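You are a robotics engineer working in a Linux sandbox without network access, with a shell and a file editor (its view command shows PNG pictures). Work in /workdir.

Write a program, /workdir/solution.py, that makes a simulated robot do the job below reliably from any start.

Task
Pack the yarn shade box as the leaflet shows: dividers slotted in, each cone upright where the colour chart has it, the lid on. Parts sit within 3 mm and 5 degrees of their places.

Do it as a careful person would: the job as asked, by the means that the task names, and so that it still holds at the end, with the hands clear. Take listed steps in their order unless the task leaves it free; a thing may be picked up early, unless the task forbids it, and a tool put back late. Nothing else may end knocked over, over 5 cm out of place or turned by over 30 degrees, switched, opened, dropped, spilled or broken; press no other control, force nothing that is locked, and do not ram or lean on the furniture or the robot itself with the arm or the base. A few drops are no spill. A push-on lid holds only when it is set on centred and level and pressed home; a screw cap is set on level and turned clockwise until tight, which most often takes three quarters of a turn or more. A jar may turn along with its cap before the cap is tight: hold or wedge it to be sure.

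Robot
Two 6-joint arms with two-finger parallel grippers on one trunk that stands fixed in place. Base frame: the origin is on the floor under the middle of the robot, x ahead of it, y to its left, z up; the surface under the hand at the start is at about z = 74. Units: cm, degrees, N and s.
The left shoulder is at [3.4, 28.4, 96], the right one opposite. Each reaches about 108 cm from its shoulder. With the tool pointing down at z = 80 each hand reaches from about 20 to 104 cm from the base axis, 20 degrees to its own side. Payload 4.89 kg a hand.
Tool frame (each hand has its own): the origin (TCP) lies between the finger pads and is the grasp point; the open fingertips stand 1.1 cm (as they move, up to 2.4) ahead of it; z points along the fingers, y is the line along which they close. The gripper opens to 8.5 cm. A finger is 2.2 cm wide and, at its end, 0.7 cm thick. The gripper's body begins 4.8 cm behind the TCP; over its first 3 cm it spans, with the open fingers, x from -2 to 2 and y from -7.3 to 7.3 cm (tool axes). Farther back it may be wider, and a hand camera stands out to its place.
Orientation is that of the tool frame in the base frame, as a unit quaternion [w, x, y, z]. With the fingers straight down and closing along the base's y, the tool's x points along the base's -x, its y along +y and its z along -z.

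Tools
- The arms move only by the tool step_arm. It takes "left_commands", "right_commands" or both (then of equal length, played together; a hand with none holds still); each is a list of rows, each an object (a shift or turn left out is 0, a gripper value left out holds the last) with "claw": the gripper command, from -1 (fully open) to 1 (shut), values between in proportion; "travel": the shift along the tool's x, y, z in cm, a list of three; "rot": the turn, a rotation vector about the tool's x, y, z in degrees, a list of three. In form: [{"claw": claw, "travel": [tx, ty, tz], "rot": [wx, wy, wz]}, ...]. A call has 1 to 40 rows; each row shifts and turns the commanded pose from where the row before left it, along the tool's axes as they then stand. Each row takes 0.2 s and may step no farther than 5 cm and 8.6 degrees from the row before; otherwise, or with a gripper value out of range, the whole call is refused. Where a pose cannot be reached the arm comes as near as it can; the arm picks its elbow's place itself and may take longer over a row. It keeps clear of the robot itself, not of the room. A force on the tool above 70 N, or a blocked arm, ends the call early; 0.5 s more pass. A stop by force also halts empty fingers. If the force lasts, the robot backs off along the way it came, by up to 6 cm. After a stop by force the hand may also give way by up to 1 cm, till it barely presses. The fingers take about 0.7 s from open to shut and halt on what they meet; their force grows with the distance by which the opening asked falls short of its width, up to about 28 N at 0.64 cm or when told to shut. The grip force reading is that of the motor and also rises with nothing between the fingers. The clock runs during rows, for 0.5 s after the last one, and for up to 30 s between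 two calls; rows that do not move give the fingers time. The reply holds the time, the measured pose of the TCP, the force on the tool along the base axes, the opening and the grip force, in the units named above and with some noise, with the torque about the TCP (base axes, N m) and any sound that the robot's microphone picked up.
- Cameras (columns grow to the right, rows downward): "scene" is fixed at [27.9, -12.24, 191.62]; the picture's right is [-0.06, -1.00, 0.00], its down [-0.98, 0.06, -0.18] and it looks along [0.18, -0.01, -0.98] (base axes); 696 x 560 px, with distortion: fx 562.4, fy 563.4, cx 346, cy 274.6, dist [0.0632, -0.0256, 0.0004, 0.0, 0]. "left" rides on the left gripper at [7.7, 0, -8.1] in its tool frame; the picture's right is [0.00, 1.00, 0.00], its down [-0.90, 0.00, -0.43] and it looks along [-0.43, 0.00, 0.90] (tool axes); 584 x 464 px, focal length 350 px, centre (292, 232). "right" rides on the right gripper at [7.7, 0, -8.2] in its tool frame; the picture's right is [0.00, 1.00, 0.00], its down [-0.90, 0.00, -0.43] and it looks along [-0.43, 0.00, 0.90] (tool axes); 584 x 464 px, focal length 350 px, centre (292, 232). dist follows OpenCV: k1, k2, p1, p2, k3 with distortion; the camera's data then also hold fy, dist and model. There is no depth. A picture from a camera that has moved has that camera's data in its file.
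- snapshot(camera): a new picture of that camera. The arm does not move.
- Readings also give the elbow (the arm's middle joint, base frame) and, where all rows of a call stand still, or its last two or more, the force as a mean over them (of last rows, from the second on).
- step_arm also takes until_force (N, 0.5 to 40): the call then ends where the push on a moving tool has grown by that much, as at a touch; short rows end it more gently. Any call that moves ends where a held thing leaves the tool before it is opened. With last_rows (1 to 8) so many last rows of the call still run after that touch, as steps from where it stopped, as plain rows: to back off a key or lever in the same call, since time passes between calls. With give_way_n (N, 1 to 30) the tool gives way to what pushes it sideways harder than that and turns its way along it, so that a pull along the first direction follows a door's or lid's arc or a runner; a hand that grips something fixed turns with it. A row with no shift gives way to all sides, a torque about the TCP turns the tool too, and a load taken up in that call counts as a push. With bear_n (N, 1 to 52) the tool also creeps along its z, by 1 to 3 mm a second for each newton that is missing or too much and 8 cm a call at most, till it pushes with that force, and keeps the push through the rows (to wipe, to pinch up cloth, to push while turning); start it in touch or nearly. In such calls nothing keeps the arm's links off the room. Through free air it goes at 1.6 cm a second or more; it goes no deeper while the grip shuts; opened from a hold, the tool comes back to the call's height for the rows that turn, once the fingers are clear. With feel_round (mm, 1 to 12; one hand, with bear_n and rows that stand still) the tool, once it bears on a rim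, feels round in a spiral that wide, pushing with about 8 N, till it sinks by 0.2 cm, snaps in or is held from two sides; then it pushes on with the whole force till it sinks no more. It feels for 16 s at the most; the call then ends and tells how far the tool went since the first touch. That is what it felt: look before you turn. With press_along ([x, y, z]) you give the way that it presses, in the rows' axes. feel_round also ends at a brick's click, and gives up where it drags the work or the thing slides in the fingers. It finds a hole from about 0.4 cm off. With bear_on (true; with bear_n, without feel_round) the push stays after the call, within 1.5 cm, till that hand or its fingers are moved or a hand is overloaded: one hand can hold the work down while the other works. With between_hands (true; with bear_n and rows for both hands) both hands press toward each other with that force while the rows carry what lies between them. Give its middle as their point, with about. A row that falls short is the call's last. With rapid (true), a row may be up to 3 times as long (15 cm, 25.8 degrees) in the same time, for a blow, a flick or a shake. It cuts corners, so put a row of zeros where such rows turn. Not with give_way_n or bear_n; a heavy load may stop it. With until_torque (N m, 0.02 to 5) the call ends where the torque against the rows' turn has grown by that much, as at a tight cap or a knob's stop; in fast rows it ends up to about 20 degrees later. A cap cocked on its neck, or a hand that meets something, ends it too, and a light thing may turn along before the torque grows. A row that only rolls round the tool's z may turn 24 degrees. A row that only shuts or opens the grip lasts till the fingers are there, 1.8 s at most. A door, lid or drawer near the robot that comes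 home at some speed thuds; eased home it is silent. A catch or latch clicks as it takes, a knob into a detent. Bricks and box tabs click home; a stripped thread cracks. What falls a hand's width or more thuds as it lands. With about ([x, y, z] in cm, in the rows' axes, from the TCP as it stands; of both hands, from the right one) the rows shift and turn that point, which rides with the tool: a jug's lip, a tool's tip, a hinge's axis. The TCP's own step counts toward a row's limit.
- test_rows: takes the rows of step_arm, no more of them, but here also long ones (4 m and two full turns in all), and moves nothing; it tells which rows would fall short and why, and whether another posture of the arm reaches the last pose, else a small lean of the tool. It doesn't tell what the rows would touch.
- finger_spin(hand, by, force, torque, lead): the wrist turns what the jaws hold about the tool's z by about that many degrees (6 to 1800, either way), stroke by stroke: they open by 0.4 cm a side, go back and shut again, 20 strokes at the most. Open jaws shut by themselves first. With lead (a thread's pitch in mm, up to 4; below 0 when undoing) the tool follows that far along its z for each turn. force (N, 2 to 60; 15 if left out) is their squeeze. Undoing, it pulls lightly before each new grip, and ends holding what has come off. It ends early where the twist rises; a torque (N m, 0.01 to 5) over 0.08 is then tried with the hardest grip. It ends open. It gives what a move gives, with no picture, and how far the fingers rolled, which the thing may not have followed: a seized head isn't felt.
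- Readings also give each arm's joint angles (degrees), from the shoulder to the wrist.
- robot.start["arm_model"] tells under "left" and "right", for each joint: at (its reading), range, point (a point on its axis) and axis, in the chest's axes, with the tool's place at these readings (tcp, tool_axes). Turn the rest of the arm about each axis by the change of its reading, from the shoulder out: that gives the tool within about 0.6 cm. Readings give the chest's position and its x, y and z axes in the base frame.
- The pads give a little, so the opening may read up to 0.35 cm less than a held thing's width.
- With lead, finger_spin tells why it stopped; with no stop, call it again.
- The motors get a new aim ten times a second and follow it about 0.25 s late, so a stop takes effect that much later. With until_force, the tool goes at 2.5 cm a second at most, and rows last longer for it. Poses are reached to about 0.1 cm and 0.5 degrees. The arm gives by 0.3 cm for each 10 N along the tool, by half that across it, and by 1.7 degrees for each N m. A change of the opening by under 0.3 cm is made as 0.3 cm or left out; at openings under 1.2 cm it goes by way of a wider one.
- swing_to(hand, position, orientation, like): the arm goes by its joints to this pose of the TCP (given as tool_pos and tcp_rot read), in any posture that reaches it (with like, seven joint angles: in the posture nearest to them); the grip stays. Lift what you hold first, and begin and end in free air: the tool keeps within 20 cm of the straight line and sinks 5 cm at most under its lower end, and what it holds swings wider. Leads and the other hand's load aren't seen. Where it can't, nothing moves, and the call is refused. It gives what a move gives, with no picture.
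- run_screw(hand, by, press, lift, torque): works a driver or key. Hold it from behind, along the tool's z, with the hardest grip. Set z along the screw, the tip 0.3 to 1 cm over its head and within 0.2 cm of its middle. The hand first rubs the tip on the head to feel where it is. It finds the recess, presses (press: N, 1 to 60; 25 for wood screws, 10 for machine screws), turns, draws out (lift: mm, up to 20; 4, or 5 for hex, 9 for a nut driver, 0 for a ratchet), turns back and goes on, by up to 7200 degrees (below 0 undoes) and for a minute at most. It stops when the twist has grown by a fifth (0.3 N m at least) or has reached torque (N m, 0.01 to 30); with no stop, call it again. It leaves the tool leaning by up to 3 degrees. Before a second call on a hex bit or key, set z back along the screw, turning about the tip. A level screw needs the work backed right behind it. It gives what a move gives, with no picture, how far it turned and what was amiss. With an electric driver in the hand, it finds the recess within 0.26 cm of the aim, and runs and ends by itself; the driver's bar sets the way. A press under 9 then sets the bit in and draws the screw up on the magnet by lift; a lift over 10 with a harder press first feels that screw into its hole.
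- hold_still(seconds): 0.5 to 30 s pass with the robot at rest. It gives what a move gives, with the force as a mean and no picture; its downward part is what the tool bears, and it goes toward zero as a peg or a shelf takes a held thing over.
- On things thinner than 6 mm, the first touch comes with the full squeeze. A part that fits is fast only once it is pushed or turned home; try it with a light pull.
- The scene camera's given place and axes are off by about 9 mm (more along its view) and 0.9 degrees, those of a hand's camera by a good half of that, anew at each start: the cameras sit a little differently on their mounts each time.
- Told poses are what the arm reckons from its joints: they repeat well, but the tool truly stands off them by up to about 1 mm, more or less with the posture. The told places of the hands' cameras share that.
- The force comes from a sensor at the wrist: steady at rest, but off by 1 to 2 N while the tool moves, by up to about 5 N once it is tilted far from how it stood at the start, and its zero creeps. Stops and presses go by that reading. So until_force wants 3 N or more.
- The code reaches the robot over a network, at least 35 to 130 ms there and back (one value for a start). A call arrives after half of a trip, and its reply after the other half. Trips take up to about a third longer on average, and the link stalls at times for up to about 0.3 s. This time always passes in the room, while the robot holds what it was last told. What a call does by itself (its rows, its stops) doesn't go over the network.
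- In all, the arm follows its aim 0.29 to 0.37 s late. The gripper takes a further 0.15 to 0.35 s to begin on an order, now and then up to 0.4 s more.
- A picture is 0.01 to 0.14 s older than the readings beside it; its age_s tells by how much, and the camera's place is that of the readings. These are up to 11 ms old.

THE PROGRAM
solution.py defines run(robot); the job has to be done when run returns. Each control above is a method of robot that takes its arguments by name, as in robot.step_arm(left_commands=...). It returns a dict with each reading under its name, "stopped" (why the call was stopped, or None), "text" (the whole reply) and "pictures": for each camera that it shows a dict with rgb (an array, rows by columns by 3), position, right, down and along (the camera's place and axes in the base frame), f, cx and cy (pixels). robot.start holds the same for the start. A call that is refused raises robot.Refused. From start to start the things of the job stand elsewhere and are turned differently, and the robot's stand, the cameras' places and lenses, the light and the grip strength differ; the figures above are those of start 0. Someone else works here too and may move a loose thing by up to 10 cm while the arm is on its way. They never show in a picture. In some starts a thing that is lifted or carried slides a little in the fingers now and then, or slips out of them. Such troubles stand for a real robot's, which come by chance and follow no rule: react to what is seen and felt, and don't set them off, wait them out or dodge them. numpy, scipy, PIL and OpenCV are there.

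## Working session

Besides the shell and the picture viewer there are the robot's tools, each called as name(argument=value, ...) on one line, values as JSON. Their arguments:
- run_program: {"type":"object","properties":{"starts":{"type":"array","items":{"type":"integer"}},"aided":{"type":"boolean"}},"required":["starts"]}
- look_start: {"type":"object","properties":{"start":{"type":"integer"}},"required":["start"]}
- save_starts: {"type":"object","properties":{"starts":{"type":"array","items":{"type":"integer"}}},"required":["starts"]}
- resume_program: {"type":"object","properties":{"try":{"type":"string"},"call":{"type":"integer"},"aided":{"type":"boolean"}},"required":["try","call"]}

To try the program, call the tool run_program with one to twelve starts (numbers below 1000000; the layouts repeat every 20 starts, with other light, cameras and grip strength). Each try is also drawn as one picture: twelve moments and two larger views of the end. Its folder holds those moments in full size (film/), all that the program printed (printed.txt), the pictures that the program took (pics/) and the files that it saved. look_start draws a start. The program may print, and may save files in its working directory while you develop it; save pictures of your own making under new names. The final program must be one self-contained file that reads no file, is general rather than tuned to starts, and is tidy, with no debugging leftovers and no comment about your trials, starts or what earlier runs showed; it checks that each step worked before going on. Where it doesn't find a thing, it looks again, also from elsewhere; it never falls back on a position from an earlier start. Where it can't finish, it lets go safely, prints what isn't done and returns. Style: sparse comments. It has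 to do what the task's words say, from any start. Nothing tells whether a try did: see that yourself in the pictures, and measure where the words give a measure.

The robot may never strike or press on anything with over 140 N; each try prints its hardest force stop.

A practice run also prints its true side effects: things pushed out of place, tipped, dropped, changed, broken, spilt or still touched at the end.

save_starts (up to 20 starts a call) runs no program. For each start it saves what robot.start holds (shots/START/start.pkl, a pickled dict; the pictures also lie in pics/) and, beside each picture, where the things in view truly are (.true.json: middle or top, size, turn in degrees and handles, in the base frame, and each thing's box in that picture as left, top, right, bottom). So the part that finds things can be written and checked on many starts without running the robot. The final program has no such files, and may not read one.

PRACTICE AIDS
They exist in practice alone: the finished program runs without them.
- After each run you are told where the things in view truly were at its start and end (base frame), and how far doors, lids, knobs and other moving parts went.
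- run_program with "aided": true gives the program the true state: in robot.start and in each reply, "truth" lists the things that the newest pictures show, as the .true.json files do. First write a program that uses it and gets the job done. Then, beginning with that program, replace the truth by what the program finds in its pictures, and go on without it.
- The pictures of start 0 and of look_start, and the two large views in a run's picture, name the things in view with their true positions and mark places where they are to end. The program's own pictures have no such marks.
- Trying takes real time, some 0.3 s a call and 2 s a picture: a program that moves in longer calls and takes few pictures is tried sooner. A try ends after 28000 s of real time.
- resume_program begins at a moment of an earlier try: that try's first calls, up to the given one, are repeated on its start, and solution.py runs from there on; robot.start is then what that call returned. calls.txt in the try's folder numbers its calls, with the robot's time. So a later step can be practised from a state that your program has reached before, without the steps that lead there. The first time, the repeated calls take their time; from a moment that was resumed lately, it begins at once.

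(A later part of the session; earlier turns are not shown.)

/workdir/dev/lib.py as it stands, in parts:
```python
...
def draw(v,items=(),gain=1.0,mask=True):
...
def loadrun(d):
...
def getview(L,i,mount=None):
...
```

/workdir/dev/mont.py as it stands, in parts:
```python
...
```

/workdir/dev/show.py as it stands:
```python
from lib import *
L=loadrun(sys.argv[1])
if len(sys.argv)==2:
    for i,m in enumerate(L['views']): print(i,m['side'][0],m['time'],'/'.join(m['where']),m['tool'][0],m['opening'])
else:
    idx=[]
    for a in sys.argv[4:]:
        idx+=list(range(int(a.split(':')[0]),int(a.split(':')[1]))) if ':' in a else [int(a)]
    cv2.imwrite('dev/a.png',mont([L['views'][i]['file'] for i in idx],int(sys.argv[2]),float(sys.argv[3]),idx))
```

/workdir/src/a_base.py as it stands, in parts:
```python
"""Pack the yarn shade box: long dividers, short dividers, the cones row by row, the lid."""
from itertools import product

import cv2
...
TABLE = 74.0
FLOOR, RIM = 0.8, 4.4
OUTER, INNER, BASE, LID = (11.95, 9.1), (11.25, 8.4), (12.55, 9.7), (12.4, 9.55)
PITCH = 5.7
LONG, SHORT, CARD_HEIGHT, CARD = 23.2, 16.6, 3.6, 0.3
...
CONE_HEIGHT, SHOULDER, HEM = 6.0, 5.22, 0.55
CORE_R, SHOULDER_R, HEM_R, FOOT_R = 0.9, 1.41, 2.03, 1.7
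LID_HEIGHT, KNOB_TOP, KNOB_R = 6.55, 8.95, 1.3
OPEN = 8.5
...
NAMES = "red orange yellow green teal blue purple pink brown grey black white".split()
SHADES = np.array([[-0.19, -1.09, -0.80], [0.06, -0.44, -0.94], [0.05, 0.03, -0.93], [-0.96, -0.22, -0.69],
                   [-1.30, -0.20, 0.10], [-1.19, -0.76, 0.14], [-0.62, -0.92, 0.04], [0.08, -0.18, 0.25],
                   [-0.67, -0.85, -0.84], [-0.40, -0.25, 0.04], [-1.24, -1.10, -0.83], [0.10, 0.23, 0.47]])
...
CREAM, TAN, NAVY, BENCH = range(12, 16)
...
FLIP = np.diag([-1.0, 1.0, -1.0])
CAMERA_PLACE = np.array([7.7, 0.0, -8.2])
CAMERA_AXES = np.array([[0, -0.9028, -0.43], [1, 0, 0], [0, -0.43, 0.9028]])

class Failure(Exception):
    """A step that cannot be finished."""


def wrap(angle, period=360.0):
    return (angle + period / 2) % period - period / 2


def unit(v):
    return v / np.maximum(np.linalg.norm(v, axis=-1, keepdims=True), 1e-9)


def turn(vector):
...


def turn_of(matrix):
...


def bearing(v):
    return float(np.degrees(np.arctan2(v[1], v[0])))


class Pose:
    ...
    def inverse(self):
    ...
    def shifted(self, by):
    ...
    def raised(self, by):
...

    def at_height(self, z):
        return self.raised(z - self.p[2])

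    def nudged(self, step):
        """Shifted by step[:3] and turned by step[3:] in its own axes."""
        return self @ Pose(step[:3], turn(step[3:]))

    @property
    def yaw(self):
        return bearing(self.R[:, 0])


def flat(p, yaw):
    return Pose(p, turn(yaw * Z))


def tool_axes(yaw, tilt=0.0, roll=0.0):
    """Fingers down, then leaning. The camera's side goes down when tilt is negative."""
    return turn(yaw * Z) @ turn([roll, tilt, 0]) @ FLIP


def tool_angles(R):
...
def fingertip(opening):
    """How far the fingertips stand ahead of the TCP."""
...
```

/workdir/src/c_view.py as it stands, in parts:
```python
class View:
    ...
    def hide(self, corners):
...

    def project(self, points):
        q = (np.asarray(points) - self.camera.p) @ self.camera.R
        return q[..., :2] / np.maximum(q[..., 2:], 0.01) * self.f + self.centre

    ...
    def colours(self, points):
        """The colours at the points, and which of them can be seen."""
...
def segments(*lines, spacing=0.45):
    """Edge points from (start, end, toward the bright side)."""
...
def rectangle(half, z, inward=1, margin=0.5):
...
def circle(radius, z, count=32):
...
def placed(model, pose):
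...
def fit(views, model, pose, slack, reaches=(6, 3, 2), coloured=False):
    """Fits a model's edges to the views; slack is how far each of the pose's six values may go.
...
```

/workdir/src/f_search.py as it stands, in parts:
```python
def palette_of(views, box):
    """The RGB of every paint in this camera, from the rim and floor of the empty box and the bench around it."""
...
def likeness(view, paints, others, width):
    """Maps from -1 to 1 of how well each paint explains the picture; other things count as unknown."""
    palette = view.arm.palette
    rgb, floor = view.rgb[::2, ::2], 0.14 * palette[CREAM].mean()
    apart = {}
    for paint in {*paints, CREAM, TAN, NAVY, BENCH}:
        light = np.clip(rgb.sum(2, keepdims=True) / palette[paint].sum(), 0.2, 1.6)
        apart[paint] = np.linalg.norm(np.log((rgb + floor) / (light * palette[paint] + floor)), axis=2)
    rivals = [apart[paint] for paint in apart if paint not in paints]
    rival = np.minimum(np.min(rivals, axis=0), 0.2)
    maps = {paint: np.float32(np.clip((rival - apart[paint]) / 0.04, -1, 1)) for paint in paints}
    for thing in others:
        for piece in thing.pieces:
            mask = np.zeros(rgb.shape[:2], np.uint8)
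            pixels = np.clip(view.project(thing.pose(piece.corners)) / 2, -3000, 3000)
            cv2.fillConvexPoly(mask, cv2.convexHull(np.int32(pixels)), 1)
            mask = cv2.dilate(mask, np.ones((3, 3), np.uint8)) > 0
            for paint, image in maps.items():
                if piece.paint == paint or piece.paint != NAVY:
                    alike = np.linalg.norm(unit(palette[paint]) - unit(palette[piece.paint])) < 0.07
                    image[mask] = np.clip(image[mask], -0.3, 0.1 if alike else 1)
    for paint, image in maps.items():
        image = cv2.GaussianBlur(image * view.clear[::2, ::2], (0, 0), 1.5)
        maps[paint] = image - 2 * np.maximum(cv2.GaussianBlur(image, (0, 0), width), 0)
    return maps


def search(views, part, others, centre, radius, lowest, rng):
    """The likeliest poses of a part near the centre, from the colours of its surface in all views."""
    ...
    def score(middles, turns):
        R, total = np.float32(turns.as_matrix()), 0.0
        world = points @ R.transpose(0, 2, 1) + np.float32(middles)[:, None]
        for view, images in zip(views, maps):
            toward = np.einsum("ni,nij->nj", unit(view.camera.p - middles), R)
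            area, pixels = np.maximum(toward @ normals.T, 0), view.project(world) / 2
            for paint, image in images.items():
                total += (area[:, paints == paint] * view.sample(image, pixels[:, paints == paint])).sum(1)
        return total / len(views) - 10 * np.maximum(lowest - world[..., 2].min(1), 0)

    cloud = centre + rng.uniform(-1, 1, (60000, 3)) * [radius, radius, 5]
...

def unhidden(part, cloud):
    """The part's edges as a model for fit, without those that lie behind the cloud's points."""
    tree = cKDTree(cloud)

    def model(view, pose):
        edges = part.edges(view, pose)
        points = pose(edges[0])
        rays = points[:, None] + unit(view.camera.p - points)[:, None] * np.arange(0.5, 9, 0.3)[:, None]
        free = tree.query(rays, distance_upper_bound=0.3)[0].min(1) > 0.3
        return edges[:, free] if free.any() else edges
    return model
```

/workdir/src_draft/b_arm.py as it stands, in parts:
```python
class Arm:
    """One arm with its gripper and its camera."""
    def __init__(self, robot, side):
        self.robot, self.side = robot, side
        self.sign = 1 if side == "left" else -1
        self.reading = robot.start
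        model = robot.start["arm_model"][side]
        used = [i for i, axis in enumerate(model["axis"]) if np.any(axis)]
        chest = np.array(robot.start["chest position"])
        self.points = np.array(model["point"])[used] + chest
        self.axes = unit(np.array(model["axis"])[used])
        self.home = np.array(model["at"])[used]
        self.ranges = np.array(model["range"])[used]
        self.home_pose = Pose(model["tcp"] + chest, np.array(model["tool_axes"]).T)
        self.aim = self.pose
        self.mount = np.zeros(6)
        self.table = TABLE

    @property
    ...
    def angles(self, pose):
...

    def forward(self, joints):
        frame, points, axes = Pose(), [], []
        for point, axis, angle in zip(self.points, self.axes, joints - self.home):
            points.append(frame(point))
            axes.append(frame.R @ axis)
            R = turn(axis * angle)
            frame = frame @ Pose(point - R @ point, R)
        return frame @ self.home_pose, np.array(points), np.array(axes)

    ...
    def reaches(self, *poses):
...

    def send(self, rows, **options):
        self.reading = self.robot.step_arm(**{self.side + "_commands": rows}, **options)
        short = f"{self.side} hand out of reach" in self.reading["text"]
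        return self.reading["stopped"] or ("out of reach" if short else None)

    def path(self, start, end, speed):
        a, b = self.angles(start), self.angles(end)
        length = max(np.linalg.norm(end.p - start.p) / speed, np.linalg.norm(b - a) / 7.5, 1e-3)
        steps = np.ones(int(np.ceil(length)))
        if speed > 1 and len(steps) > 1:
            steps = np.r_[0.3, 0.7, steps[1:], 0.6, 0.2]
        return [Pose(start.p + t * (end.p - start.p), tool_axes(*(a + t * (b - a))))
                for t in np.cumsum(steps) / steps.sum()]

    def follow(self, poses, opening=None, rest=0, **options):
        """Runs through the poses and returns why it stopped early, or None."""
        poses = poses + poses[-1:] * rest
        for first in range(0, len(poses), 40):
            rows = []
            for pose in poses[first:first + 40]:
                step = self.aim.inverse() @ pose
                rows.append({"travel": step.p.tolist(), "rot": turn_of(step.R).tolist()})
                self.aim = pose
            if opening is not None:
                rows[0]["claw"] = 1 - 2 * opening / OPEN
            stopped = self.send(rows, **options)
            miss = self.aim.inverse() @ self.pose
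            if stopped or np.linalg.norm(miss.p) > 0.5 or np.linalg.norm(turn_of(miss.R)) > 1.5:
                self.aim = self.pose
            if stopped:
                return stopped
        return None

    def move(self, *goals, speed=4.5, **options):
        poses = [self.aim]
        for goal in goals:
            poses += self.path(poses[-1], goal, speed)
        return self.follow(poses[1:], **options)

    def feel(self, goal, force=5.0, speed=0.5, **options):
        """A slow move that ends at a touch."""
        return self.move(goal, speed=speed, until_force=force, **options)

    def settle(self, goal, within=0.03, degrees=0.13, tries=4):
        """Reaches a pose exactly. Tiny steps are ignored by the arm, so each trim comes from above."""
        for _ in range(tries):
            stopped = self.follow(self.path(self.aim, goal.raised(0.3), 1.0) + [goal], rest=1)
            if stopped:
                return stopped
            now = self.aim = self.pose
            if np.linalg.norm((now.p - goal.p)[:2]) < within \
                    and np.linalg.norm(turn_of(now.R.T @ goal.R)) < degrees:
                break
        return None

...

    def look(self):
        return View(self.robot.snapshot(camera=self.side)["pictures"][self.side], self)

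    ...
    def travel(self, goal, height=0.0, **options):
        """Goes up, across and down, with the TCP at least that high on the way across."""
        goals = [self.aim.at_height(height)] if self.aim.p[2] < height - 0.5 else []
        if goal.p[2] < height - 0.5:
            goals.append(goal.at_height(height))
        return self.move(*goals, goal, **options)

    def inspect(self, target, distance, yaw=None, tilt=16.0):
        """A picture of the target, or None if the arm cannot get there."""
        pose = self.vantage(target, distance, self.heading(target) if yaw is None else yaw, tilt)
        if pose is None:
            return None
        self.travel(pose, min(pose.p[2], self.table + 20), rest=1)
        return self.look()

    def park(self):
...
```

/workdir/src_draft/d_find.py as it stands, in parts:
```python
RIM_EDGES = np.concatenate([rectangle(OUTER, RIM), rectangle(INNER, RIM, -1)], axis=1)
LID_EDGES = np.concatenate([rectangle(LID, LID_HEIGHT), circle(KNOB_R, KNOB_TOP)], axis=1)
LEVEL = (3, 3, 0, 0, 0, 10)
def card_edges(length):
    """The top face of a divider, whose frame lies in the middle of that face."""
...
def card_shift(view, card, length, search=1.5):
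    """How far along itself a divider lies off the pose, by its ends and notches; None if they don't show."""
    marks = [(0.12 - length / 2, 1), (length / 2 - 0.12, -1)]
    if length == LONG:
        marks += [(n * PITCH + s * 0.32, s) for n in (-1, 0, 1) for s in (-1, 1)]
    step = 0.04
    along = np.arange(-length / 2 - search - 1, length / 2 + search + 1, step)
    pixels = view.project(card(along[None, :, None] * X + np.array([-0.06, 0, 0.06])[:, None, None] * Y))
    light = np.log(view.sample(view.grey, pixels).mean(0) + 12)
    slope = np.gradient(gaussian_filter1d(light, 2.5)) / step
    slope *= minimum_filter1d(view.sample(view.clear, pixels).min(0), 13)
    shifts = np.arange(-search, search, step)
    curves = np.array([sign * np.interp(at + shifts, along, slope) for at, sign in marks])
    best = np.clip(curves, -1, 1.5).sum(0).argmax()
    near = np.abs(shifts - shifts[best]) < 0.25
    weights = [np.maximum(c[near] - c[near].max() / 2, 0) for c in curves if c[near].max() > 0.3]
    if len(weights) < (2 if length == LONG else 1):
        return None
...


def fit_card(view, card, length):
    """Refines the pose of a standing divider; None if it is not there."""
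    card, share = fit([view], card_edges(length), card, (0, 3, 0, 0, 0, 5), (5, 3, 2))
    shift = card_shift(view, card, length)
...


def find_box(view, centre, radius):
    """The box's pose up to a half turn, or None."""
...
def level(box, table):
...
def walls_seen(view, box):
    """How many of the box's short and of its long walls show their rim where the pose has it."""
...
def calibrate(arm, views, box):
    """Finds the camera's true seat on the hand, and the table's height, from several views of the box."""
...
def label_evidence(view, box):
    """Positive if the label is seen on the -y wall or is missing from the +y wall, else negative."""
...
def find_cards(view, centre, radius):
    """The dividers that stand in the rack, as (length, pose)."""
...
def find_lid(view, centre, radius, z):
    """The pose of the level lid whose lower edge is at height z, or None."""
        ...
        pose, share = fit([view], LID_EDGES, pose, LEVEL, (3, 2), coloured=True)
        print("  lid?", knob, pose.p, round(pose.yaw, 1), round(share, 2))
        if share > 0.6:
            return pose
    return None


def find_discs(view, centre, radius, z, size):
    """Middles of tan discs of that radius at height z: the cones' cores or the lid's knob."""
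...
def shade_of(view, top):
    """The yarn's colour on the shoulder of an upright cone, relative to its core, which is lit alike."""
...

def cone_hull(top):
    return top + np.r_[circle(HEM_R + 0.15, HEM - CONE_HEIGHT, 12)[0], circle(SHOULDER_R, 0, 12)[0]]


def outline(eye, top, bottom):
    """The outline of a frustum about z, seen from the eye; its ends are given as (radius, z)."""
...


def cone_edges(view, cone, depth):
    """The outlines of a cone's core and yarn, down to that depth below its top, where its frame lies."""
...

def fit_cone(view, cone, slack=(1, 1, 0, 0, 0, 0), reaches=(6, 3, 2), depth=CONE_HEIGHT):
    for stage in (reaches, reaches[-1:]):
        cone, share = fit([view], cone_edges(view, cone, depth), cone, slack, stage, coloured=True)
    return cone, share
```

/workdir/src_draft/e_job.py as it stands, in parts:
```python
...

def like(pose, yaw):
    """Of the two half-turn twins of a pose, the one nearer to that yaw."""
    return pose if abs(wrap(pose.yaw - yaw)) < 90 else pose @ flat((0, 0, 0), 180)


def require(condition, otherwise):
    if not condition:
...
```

View /workdir/dev/a.png

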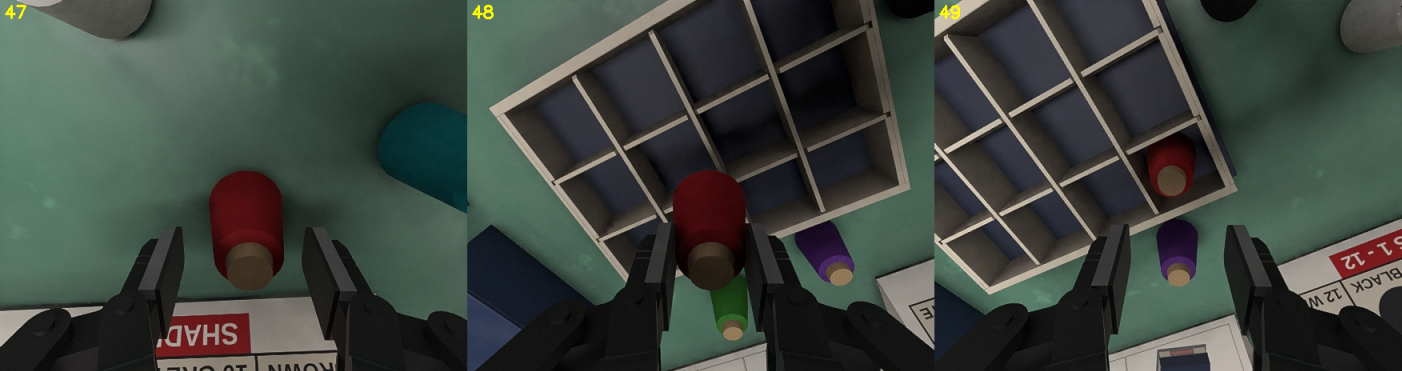

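```bash
cd /workdir; grep -n -A7 '^red' runs/007_start5/log.txt | cut -c1-220; cat > dev/t9.py <<'E'
from lib import *
L=loadrun('007_start5')
v=getview(L,49); 
for t in L['views'][49]['truth']: print(t['name'],t['centre'],t['tilt'])
tb=[t for t in L['views'][49]['truth'] if t['name']=='shade box'][0]
for t in L['views'][49]['truth']:
    if 'cone' in t['name'] and t['centre'][2]>77.5:
        top=np.array(t['centre'])+3*Z
pose,share=fit_cone(v,Pose(top),depth=2.4); print(top,pose.p,share)
im=draw(v,[pose(cone_edges(v,pose,2.4)[0])],gain=2)
cv2.imwrite('dev/a.png',cv2.resize(im[150:320,200:400],None,fx=4,fy=4))
E
python3 dev/t9.py
```

```text
66:red [84.761 16.649 79.941] [-0.044 -0.003  0.   ] 1.0 [-8.795  0.     0.   ]
67-  near [0. 0. 0.] 0.0
68-TROUBLE the cone has moved 290.0
69-  disc [55.174  1.102 79.941] blue 0.04 0.99
70-  disc [66.302 11.91  79.941] black 0.09 1.0
71-  disc [62.105 19.172 79.941] grey 0.06 0.89
72-  disc [72.611 19.993 79.941] white 0.06 0.92
73-  disc [50.344 25.772 79.941] pink 0.04 0.87
--
90:red [83.046 25.528 79.941] [0.029 0.035 0.   ] 1.0 [-2.563  0.     0.   ]
91-  near [-0.02  -0.014  0.   ] 0.93
92-  width 3.11 [-0.32  0.07  0.71 -0.03 -0.02  0.  ]
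93-  in hand [-0.052 -0.226  0.056] [-0.152  0.818  0.004] 0.91 3.11
94-  box [-0.003 -0.153 -0.083] 0.04 0.99 [2 2]
95-  down TOUCH [-0.234 -0.143  0.011] [-0.5   0.    0.9  -0.02 -0.07  0.  ]
96-  placed [-0.191  0.08   0.   ] 0.21 326.6
97-orange [59.573 33.865 79.941] [-0.035 -0.014  0.   ] 0.96 [5.258 0.    0.   ]
shade box [69.5, -4.9, 76.2] 0
long divider [72.3, -4.9, 76.6] 0
long divider [66.6, -4.9, 76.6] 0
short divider [69.5, 0.8, 76.6] 2
short divider [69.5, -4.9, 76.6] 1
short divider [69.5, -10.5, 76.6] 0
sample cone [74.9, 3.4, 77.8] 0
sample cone [63.0, 45.8, 77.0] 0
sample cone [85.2, -10.3, 77.0] 0
sample cone [55.2, 1.1, 77.0] 0
sample cone [82.9, 0.0, 77.0] 0
sample cone [50.3, 25.8, 77.0] 0
sample cone [56.1, 11.7, 77.0] 0
sample cone [62.1, 19.2, 77.0] 0
sample cone [66.3, 12.0, 77.0] 0
sample cone [72.6, 20.0, 77.0] 0
[74.9  3.4 80.8] [74.852  3.334 80.8  ] 0.9682539682539683
```

View /workdir/dev/a.png

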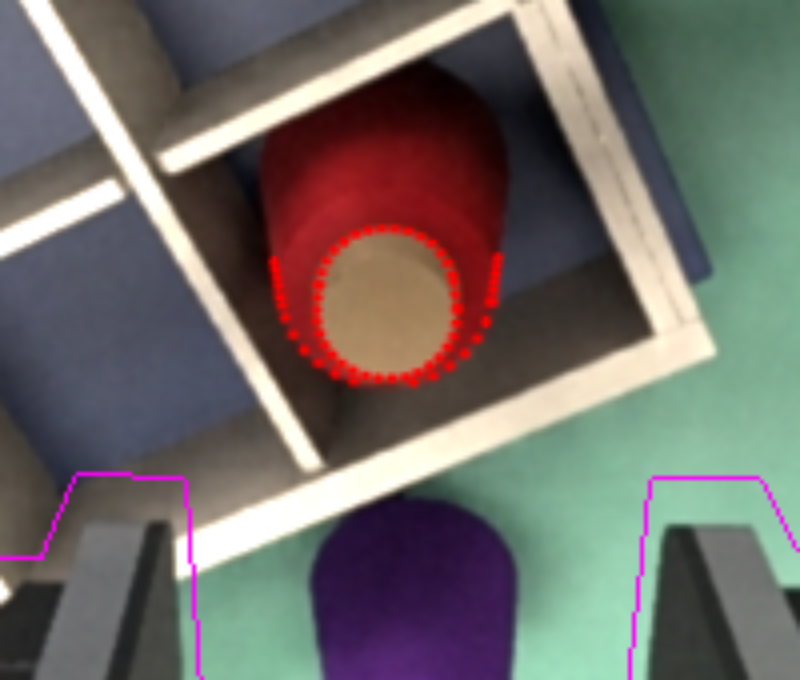

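```bash
cd /workdir; head -20 runs/008_start8/log.txt | cut -c1-250; python3 dev/show.py 008_start8 | sed -n 12,26p; grep -h 'in hand' runs/00[679]*/log.txt | cut -c1-90 | awk 'NR%3==0' | head -40
```

```text
left calibrated [ 0.357 -0.164 -0.31   0.669 -0.447 -0.011] [59.81 -7.25 73.93] 83.43 0.99 -1.0
right calibrated [-0.268 -0.445 -0.292  0.582 -0.502  0.256] [59.82 -7.28 74.  ] -96.67 0.99 1.0
cards [(23.2, array([ 57.85, -40.94,  78.2 ]), 76.68), (23.2, array([ 54.92, -40.26,  78.2 ]), 76.69), (16.6, array([ 52.01, -39.55,  78.2 ]), 76.67), (16.6, array([ 49.09, -38.81,  78.2 ]), 76.67), (16.6, array([ 46.15, -38.24,  78.2 ]), 76.67)]
card [ 54.906 -40.238  78.2  ] -103.35 near [-0.     0.003  0.   ] 0.01 0.96
   !! 71.4 right ['stopped in row 5 (right hand): the held thing left the tool; the commanded pose is now the measured one'] [ 54.85 -40.14  86.77] 0.0
TROUBLE the divider was dropped 71.4
cards [(16.6, array([ 51.99, -39.52,  78.2 ]), 76.78), (16.6, array([ 49.06, -38.88,  78.2 ]), 76.76), (16.6, array([ 46.16, -38.13,  78.2 ]), 76.76)]
cards [(16.6, array([ 52.  , -39.52,  78.2 ]), 76.72), (16.6, array([ 49.08, -38.84,  78.2 ]), 76.71), (16.6, array([ 46.15, -38.17,  78.2 ]), 76.72), (23.2, array([ 58.24, -40.98,  78.2 ]), 76.74)]
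card [ 58.23  -41.013  78.2  ] -103.24 near [ 0.    -0.008  0.   ] -0.03 0.87
TROUBLE the fingers met something 97.5
cards [(23.2, array([ 58.24, -41.04,  78.2 ]), 76.76), (16.6, array([ 52.  , -39.63,  78.2 ]), 76.76), (16.6, array([ 49.07, -38.94,  78.2 ]), 76.74), (16.6, array([ 46.17, -38.2 ,  78.2 ]), 76.74)]
card [ 58.262 -41.005  78.2  ] -103.24 near [-0.    -0.019  0.   ] -0.01 0.85
TROUBLE the fingers met something 117.3
cards [(23.2, array([ 58.22, -41.  ,  78.2 ]), 76.77), (16.6, array([ 51.99, -39.54,  78.2 ]), 76.76), (16.6, array([ 49.05, -38.91,  78.2 ]), 76.75), (16.6, array([ 46.15, -38.14,  78.2 ]), 76.75)]
card [ 58.227 -41.024  78.2  ] -103.25 near [0.   0.01 0.  ] -0.01 0.89
TROUBLE the fingers met something 137.3
cards [(23.2, array([ 58.25, -41.  ,  78.2 ]), 76.76), (16.6, array([ 52.02, -39.53,  78.2 ]), 76.75), (16.6, array([ 49.08, -38.91,  78.2 ]), 76.73), (16.6, array([ 46.19, -38.15,  78.2 ]), 76.73)]
card [ 58.24  -41.031  78.2  ] -103.26 near [ 0.    -0.016  0.   ] -0.0 0.86
TROUBLE the fingers met something 157.5
cards [(23.2, array([ 58.25, -41.  ,  78.2 ]), 76.76), (16.6, array([ 52.  , -39.59,  78.2 ]), 76.76), (16.6, array([ 49.08, -38.89,  78.2 ]), 76.74), (16.6, array([ 46.17, -38.18,  78.2 ]), 76.75)]
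11 r 49.1 inspect/prepare/_run [60.52 -6.72 98.05] 8.53
12 r 53.8 inspect/locate_card/take_card [ 52.94 -32.88 103.91] 8.53
13 r 57.7 inspect/locate_card/take_card [ 57.81 -40.86  92.64] 8.53
14 r 63.0 take_card/insert_card/attempt [ 54.92 -40.14  82.43] 1.84
15 r 71.4 insert_card/attempt/_run [ 54.85 -40.14  86.77] 0.0
16 r 71.4 attempt/_run/run [ 54.85 -40.14  86.77] 0.0
17 r 75.5 attempt/_run/run [ 54.8  -40.15  98.99] 1.48
18 r 79.8 inspect/locate_card/take_card [ 60.72 -41.64  92.75] 1.48
19 r 82.4 inspect/locate_card/take_card [ 52.94 -32.98 103.96] 1.48
20 r 86.0 inspect/locate_card/take_card [ 63.   -28.   104.02] 1.48
21 r 89.7 inspect/locate_card/take_card [ 61.19 -41.67  92.75] 1.48
22 r 95.0 take_card/insert_card/attempt [ 58.23 -41.03  82.49] 1.8
23 r 97.5 attempt/_run/run [ 58.23 -40.98  79.28] 1.8
24 r 101.6 attempt/_run/run [ 58.18 -40.97  99.06] 3.28
25 r 106.0 inspect/locate_card/take_card [ 52.93 -33.   104.03] 3.28
  in hand [-0.058 -0.057 -0.015] 0.81 3.12
  in hand [-0.026 -0.175 -0.013] 0.78 3.17
  in hand [-0.057 -0.023  0.042] 0.78 3.12
  in hand [ 0.041  0.014 -0.038] 0.84 3.12
  in hand [-0.017  0.023 -0.011] 0.94 3.15
  in hand [-0.004  0.16  -0.029] 0.94 3.12
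lid in hand [0.002 0.06  0.007] [ 0.088  0.031 -0.011] 1.0
  in hand [-0.067  0.004  0.073] [-0.054  1.134  0.001] 0.88 3.12
  in hand [-0.066 -0.047  0.041] [-0.043  0.927  0.003] 0.87 3.12
  in hand [-0.072 -0.     0.054] [0.063 0.706 0.005] 0.84 3.07
  in hand [-0.072  0.054  0.073] [0.528 1.136 0.005] 0.8 3.07
  in hand [-0.181  0.112  0.068] [0.083 0.661 0.003] 0.89 3.08
  in hand [-0.052  0.088  0.288] [-0.113  0.464  0.   ] 0.89 3.17
  in hand [-0.073 -0.092  0.082] [-0.02   1.016 -0.003] 0.89 3.08
  in hand [-0.08   0.103  0.051] [-0.098  0.519  0.002] 0.86 3.11
  in hand [-0.058  0.08   0.077] [0.064 0.785 0.008] 0.9 3.15
  in hand [-0.084 -0.075  0.08 ] [-0.117  0.833 -0.001] 0.9 3.15
  in hand [-0.065  0.014  0.082] [-0.015  0.78  -0.002] 0.88 3.08
  in hand [-0.087  0.048  0.081] [0.488 0.79  0.001] 0.85 3.12
  in hand [-0.05   0.082  0.046] [ 0.183  0.918 -0.004] 0.82 3.12
  in hand [-0.104  0.064  0.072] [0.375 0.843 0.   ] 0.84 3.12
  in hand [-0.124  0.142  0.091] [ 0.679  1.235 -0.005] 0.86 3.12
  in hand [-0.079  0.071  0.093] [-0.007  0.599  0.002] 0.8 3.12
  in hand [-0.087  0.036  0.087] [0.035 0.636 0.004] 0.88 3.12
  in hand [-0.077  0.078  0.026] [-0.101  0.915 -0.004] 0.88 3.16
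  in hand [-0.052 -0.036  0.057] [-0.214  0.78   0.002] 0.9 3.16
  in hand [-0.074 -0.031  0.466] [-0.15   1.011 -0.003] 0.83 3.05
  in hand [-0.066  0.002  0.333] [-0.154  0.648  0.003] 0.78 3.05
  in hand [-0.084  0.122  0.07 ] [0.334 0.686 0.005] 0.9 3.15
  in hand [-0.111 -0.188  0.03 ] [-1.027  0.661 -0.   ] 0.89 3.12
  in hand [-0.072 -0.001  0.075] [-0.623  0.895 -0.005] 0.72 3.12
  in hand [-0.109  0.011  0.082] [0.062 1.119 0.   ] 0.78 3.08
  in hand [-0.08  -0.014  0.079] [-0.006  0.449  0.001] 0.84 3.08
  in hand [-0.111 -0.02   0.067] [-0.212  1.341  0.007] 0.76 3.12
lid in hand [-0.002  0.042  0.014] [ 0.196 -0.067  0.07 ] 0.948051948051948
  in hand [-0.101  0.039  0.067] [0.156 0.894 0.004] 0.88 3.08
  in hand [-0.07  -0.019  0.06 ] [-0.02   0.64  -0.002] 0.91 3.12
  in hand [-0.076  0.077  0.064] [ 0.338  0.626 -0.002] 0.87 3.08
  in hand [-0.092  0.055  0.044] [0.279 0.93  0.001] 0.79 3.12
```

```bash
cd /workdir; python3 dev/show.py 008_start8 3 0.8 15:21; python3 - <<'E'
import pickle
L=pickle.load(open('/workdir/runs/008_start8/log.pkl','rb'))
for t in L['views'][17]['truth']: print(t)
E
```

```text
{'name': 'shade box', 'centre': [59.8, -7.3, 76.2], 'size': [25.1, 19.4, 4.4], 'yaw': -97.0, 'tilt': 0, 'foot_top_z': [74.0, 78.4]}
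{'name': 'long divider', 'centre': [56.3, -40.6, 76.4], 'size': [23.2, 0.3, 3.6], 'yaw': -103.0, 'tilt': 64, 'foot_top_z': [75.4, 77.3]}
{'name': 'long divider', 'centre': [58.0, -41.0, 76.4], 'size': [23.2, 0.3, 3.6], 'yaw': -103.0, 'tilt': 7, 'foot_top_z': [74.6, 78.2]}
{'name': 'short divider', 'centre': [46.1, -38.2, 76.4], 'size': [16.6, 0.3, 3.6], 'yaw': -103.0, 'tilt': 0, 'foot_top_z': [74.6, 78.2]}
{'name': 'short divider', 'centre': [49.0, -38.9, 76.4], 'size': [16.6, 0.3, 3.6], 'yaw': -103.0, 'tilt': 0, 'foot_top_z': [74.6, 78.2]}
{'name': 'short divider', 'centre': [52.0, -39.5, 76.4], 'size': [16.6, 0.3, 3.6], 'yaw': -103.0, 'tilt': 0, 'foot_top_z': [74.6, 78.2]}
{'name': 'sample cone', 'centre': [45.8, 11.4, 77.0], 'size': [4.1, 4.1, 6.0], 'yaw': 52.0, 'tilt': 0, 'foot_top_z': [74.0, 80.0]}
{'name': 'sample cone', 'centre': [50.9, 45.2, 77.0], 'size': [4.1, 4.1, 6.0], 'yaw': 123.0, 'tilt': 0, 'foot_top_z': [74.0, 80.0]}
{'name': 'sample cone', 'centre': [78.3, -3.5, 77.0], 'size': [4.1, 4.1, 6.0], 'yaw': 128.0, 'tilt': 0, 'foot_top_z': [74.0, 80.0]}
{'name': 'sample cone', 'centre': [72.7, 14.0, 77.0], 'size': [4.1, 4.1, 6.0], 'yaw': -91.0, 'tilt': 0, 'foot_top_z': [74.0, 80.0]}
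{'name': 'sample cone', 'centre': [79.9, 23.2, 77.0], 'size': [4.1, 4.1, 6.0], 'yaw': -101.0, 'tilt': 0, 'foot_top_z': [74.0, 80.0]}
{'name': 'sample cone', 'centre': [72.9, 28.6, 77.0], 'size': [4.1, 4.1, 6.0], 'yaw': -80.0, 'tilt': 0, 'foot_top_z': [74.0, 80.0]}
{'name': 'sample cone', 'centre': [71.2, 46.4, 77.0], 'size': [4.1, 4.1, 6.0], 'yaw': -116.0, 'tilt': 0, 'foot_top_z': [74.0, 80.0]}
{'name': 'sample cone', 'centre': [66.7, 10.4, 77.0], 'size': [4.1, 4.1, 6.0], 'yaw': -91.0, 'tilt': 0, 'foot_top_z': [74.0, 80.0]}
{'name': 'sample cone', 'centre': [57.2, 32.5, 77.0], 'size': [4.1, 4.1, 6.0], 'yaw': 148.0, 'tilt': 0, 'foot_top_z': [74.0, 80.0]}
{'name': 'sample cone', 'centre': [54.2, 17.6, 77.0], 'size': [4.1, 4.1, 6.0], 'yaw': -143.0, 'tilt': 0, 'foot_top_z': [74.0, 80.0]}
```

View /workdir/dev/a.png

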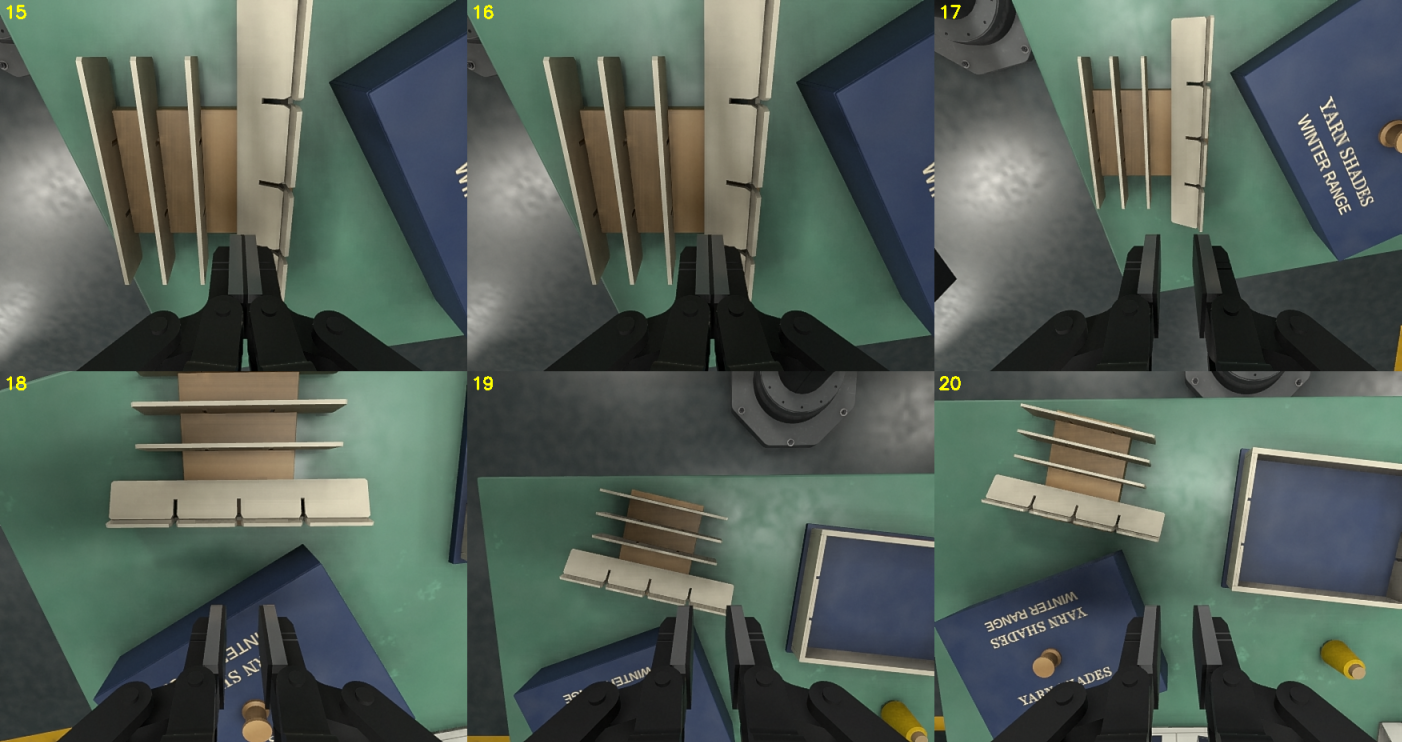

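```bash
cd /workdir; cp -r src old/src_before_job; python3 - <<'E'
import re
def sub(path, old, new, count=1):
    s=open(path).read()
    assert old in s,(path,old)
    open(path,'w').write(s.replace(old,new,count))

a='src/a_base.py'
sub(a,'from itertools import product\n','from collections import namedtuple\nfrom copy import copy\nfrom itertools import product\n')
sub(a,'''class Failure(Exception):
    """A step that cannot be finished."""
''','''class Failure(Exception):
    """An attempt that went wrong; another one may do."""


class Unfinished(Exception):
    """A step that is given up."""


def require(condition, otherwise):
    if not condition:
        raise Failure(otherwise)
''')
sub(a,'''def bearing(v):''','''def angle_of(matrix):
    return float(np.linalg.norm(turn_of(matrix)))


def bearing(v):''')
sub(a,'''    def nudged(self, step):''','''    def backed(self, by):
        return self @ Pose(-by * Z)

    def spun(self, angle):
        return self @ Pose(R=turn(angle * Z))

    def nudged(self, step):''')
sub(a,'''        return bearing(self.R[:, 0])
''','''        return bearing(self.R[:, 0])

    @property
    def lean(self):
        """How far a tool's fingers point away from straight down."""
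        return float(np.degrees(np.arccos(np.clip(-self.R[2, 2], -1, 1))))
''')
sub(a,'''def tool_axes(''','''def like(pose, yaw):
    """Of the two half-turn twins of a pose, the one nearer to that yaw."""
    return pose if abs(wrap(pose.yaw - yaw)) < 90 else pose.spun(180)


def tool_axes(''')

b='src/b_arm.py'
s=open(b).read()
s=s.replace('''        self.mount = np.zeros(6)
        self.table = TABLE
''','''        self.mount, self.table, self.palette = np.zeros(6), TABLE, None
        self.load, self.held = None, None
''')
s=s.replace('''    @property
    def wrench(self):
        force = self.reading.get(self.side + "_mean force", self.reading[self.side + "_force"])
        return np.r_[force, self.reading[self.side + "_moment"]]
''','''    @property
    def upward_force(self):
        return self.reading.get(self.side + "_mean force", self.reading[self.side + "_force"])[2]
''')
s=s.replace('''    def forward(self, joints):''','''    def twist(self, pose):
        """How far the hand is turned from its easiest yaw."""
        return abs(self.angles(pose)[0] - self.heading(pose.p))

    def forward(self, joints):''')
i=s.index('    def send(');j=s.index('    def path(')
s=s[:i]+'''    def send(self, rows, **options):
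        """Plays the rows; True if a guarded move ended at a touch."""
        try:
            self.reading = self.robot.step_arm(**{self.side + "_commands": rows}, **options)
        except self.robot.Refused as refusal:
            self.aim = self.pose
            raise Failure(f"a move was refused: {refusal}")
        stopped, short = self.reading["stopped"], f"{self.side} hand out of reach" in self.reading["text"]
        miss = self.aim.inverse() @ self.pose
        if stopped or short or np.linalg.norm(miss.p) > 0.5 or angle_of(miss.R) > 1.5:
            self.aim = self.pose
        if self.load:
            part = self.load
            part.pose = self.pose @ self.held
            if self.opening < 0.12:
                self.load, part.sure = None, False
                raise Failure(f"the {part.name} slipped out")
        require(not short, "a pose was out of reach")
        require(not stopped or "until_force" in options, "the arm was stopped")
        return bool(stopped)

'''+s[j:]
i=s.index('    def follow(');j=s.index('    def look(')
s=s[:i]+'''    def follow(self, poses, opening=None, rest=0, **options):
        poses = poses + poses[-1:] * rest
        for first in range(0, len(poses), 40):
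            rows = []
            for pose in poses[first:first + 40]:
                step = self.aim.inverse() @ pose
                rows.append({"travel": step.p.tolist(), "rot": turn_of(step.R).tolist()})
                self.aim = pose
            if opening is not None:
                rows[0]["claw"] = 1 - 2 * opening / OPEN
            if self.send(rows, **options):
                return True
        return False

    def move(self, *goals, speed=4.5, **options):
        poses = [self.aim]
        for goal in goals:
            poses += self.path(poses[-1], goal, speed)
        touched = self.follow(poses[1:], **options)
        # The commanded pose is never told, so its estimate is drawn toward the measured one.
        miss = self.aim.inverse() @ self.pose
        self.aim = self.aim.nudged(np.r_[miss.p, turn_of(miss.R)] / 2)
        return touched

    def feel(self, goal, force=5.0, speed=1.0, **options):
        """A slow move that ends at a touch, and tells whether it did."""
        return self.move(goal, speed=speed, until_force=force, **options)

    def settle(self, goal, within=0.04, degrees=0.15, tries=4):
        """Reaches a pose exactly. Tiny steps are ignored by the arm, so each trim comes from above."""
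        for _ in range(tries):
            self.follow(self.path(self.aim, goal.raised(0.3), 1.0) + [goal], rest=2)
            now = self.aim = self.pose
            if np.linalg.norm((now.p - goal.p)[:2]) < within and angle_of(now.R.T @ goal.R) < degrees:
                return

    def grip(self, opening):
        self.send([{"claw": 1 - 2 * opening / OPEN}, {}])
        return self.opening

    def let_go(self, by=1.2, distance=8.0):
        """Opens a little and backs off along the fingers."""
        self.load = None
        self.grip(min(max(self.opening + by, 1.6), OPEN))
        self.move(self.aim.backed(distance), speed=2.5, rest=1)

'''+s[j:]
s=s.replace('''        self.travel(pose, min(pose.p[2], self.table + 20), rest=1)''','''        self.travel(pose, min(pose.p[2], self.table + 20), opening=None if self.load else OPEN, rest=1)''')
s=s.replace('''        if self.aim.p[2] < height''','''        if self.aim.p[2] < height''')
s=s.replace("        return self.move(*goals, goal, **options)","        self.move(*goals, goal, **options)")
open(b,'w').write(s)

c='src/c_view.py'
sub(c,'''    def project(self, points):''','''    def without(self, things):
        """A copy in which these things count as hidden."""
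        view = copy(self)
        view.clear = self.clear.copy()
        for thing in things:
            for piece in thing.pieces:
                view.hide(thing.pose(piece.corners))
        return view

    def project(self, points):''')

d='src/d_find.py'
sub(d,"marks = [(0.12 - length / 2, 1), (length / 2 - 0.12, -1)]","marks = [(-length / 2, 1), (length / 2, -1)]")
sub(d,"(0, 3, 0, 0, 0, 5), (5, 3, 2))","(0, 3, 0, 0, 0, 5), (reach, 3, 2))")
sub(d,"def fit_card(view, card, length):","def fit_card(view, card, length, reach=5):")
sub(d,'''        print("  lid?", knob, pose.p, round(pose.yaw, 1), round(share, 2))
''','')
s=open(d).read()
i=s.index('\n\ndef cone_hull');j=s.index('def outline')
s=s[:i]+s[j:]
i=s.index('\n\ndef fit_cone')
s=s[:i]
open(d,'w').write(s)
E
cat > src/e_things.py <<'E'


class Slab:
    def __init__(self, half, low, high, paint=NAVY, middle=(0, 0)):
        self.low, self.high = np.r_[np.subtract(middle, half), low], np.r_[np.add(middle, half), high]
        self.corners = np.array(list(product(*zip(self.low, self.high))))
        self.paint = paint

    def skin(self, spacing):
        """Rows of surface point, normal times area, paint."""
        size, rows = self.high - self.low, []
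        counts = np.ceil(size / spacing)
        ticks = [low + (np.arange(n) + 0.5) * s / n for low, s, n in zip(self.low, size, counts)]
        for axis, (sign, end) in product(range(3), ((-1, self.low), (1, self.high))):
            points = list(product(*ticks[:axis], [end[axis]], *ticks[axis + 1:]))
            normal = sign * np.eye(3)[axis] * size.prod() / size[axis] / len(points)
            rows += [[*point, *normal, self.paint] for point in points]
        return np.array(rows)


class Lathe:
    def __init__(self, *profile):
        """The profile runs from the top to the bottom as (radius, z, paint up to there)."""
        self.profile = np.array(profile, float)
        self.corners = np.concatenate([circle(r, z, 12)[0] for r, z, _ in profile])
        self.paint = int(profile[len(profile) // 2][2])

    def skin(self, spacing):
        rows = []
        for start, end in zip(self.profile, self.profile[1:]):
            rings = int(np.ceil(np.linalg.norm((end - start)[:2]) / spacing))
            dr, dz, _ = (end - start) / rings
            for ring in np.arange(rings) + 0.5:
                radius = start[0] + ring * dr
                points, _, inward = circle(radius, start[1] + ring * dz, int(2 * np.pi * radius / spacing) + 2)
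                normals = (dr * Z + dz * inward) * 2 * np.pi * radius / len(points)
                rows.append(np.c_[points, normals, np.full(len(points), end[2])])
        return np.concatenate(rows)


class Thing:
    """A rigid thing with its last known pose; sure tells whether it is still taken to be there."""

    def __init__(self, name, *pieces):
        self.name, self.pieces = name, pieces
        self.pose, self.sure, self.packed = None, False, False
        self.points = self.skin(0.4)[:, :3]
        self.middle = (self.points.min(0) + self.points.max(0)) / 2

    def skin(self, spacing):
        return np.concatenate([piece.skin(spacing) for piece in self.pieces])

    def seen_at(self, pose):
        self.pose, self.sure = pose, True

    @property
    def centre(self):
        return self.pose(self.middle)

    @property
    def standing(self):
        return self.pose.R[2, 2] > 1 - 1e-9


def new_box():
    half, middle = np.subtract(OUTER, INNER) / 2, np.add(OUTER, INNER) / 2
    walls = [Slab((half[0], OUTER[1]), FLOOR, RIM, CREAM, (s * middle[0], 0)) for s in (-1, 1)]
    walls += [Slab((OUTER[0], half[1]), FLOOR, RIM, CREAM, (0, s * middle[1])) for s in (-1, 1)]
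    return Thing("box", *walls, Slab(BASE, 0, FLOOR))


# The tool's pose in a part's frame before and after the fingers shut; press is a further way to feel forward.
Grip = namedtuple("Grip", "start seat width cost press")


def grip_at(tips, width, cost, skew=0.0, press=0.0):
    """A grip by the pose of the shut fingertips. With skew, shutting turns the part by that angle."""
    ahead = fingertip(width)
    return Grip((tips @ Pose(R=turn(skew * X))).backed(ahead), tips.backed(ahead), width, cost, press)


def grips_from_above(lowest, width, yaws, tilts):
    """Grips on something round, with the fingertips no lower than that."""
    return [grip_at(Pose((lowest + 1.1 * np.sin(np.radians(abs(tilt)))) * Z, tool_axes(yaw, tilt)), width, abs(tilt) / 20)
            for yaw, tilt in product(yaws, tilts)]


class Part(Thing):
    """A thing to pack. Each kind gives its grips, its edges in any posture and its crown, the edges from above.

    slack is its freedom when it stands, play the slope of its x and y axes that still counts as standing,
    and grain the spacing of the surface points by which it is searched for.
    """
    spins = (0, 180)

    def righted(self, views, pose):
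        return pose

    def stood(self, pose):
        return flat(pose.p, pose.yaw) if pose.R[2, 2] > 0 and np.all(np.abs(pose.R[2, :2]) < self.play) else pose


class Card(Part):
    """A divider. Its frame lies in the middle of its top edge, x along it."""
    slack, play, grain = (0, 3, 0, 0, 0, 5), (0.022, 0.18), 1.2
    upturned = Pose(-CARD_HEIGHT * Z, turn(180 * X))

    def __init__(self, length):
        name = "long divider" if length == LONG else "short divider"
        super().__init__(name, Slab((length / 2, CARD / 2), -CARD_HEIGHT, 0, CREAM))
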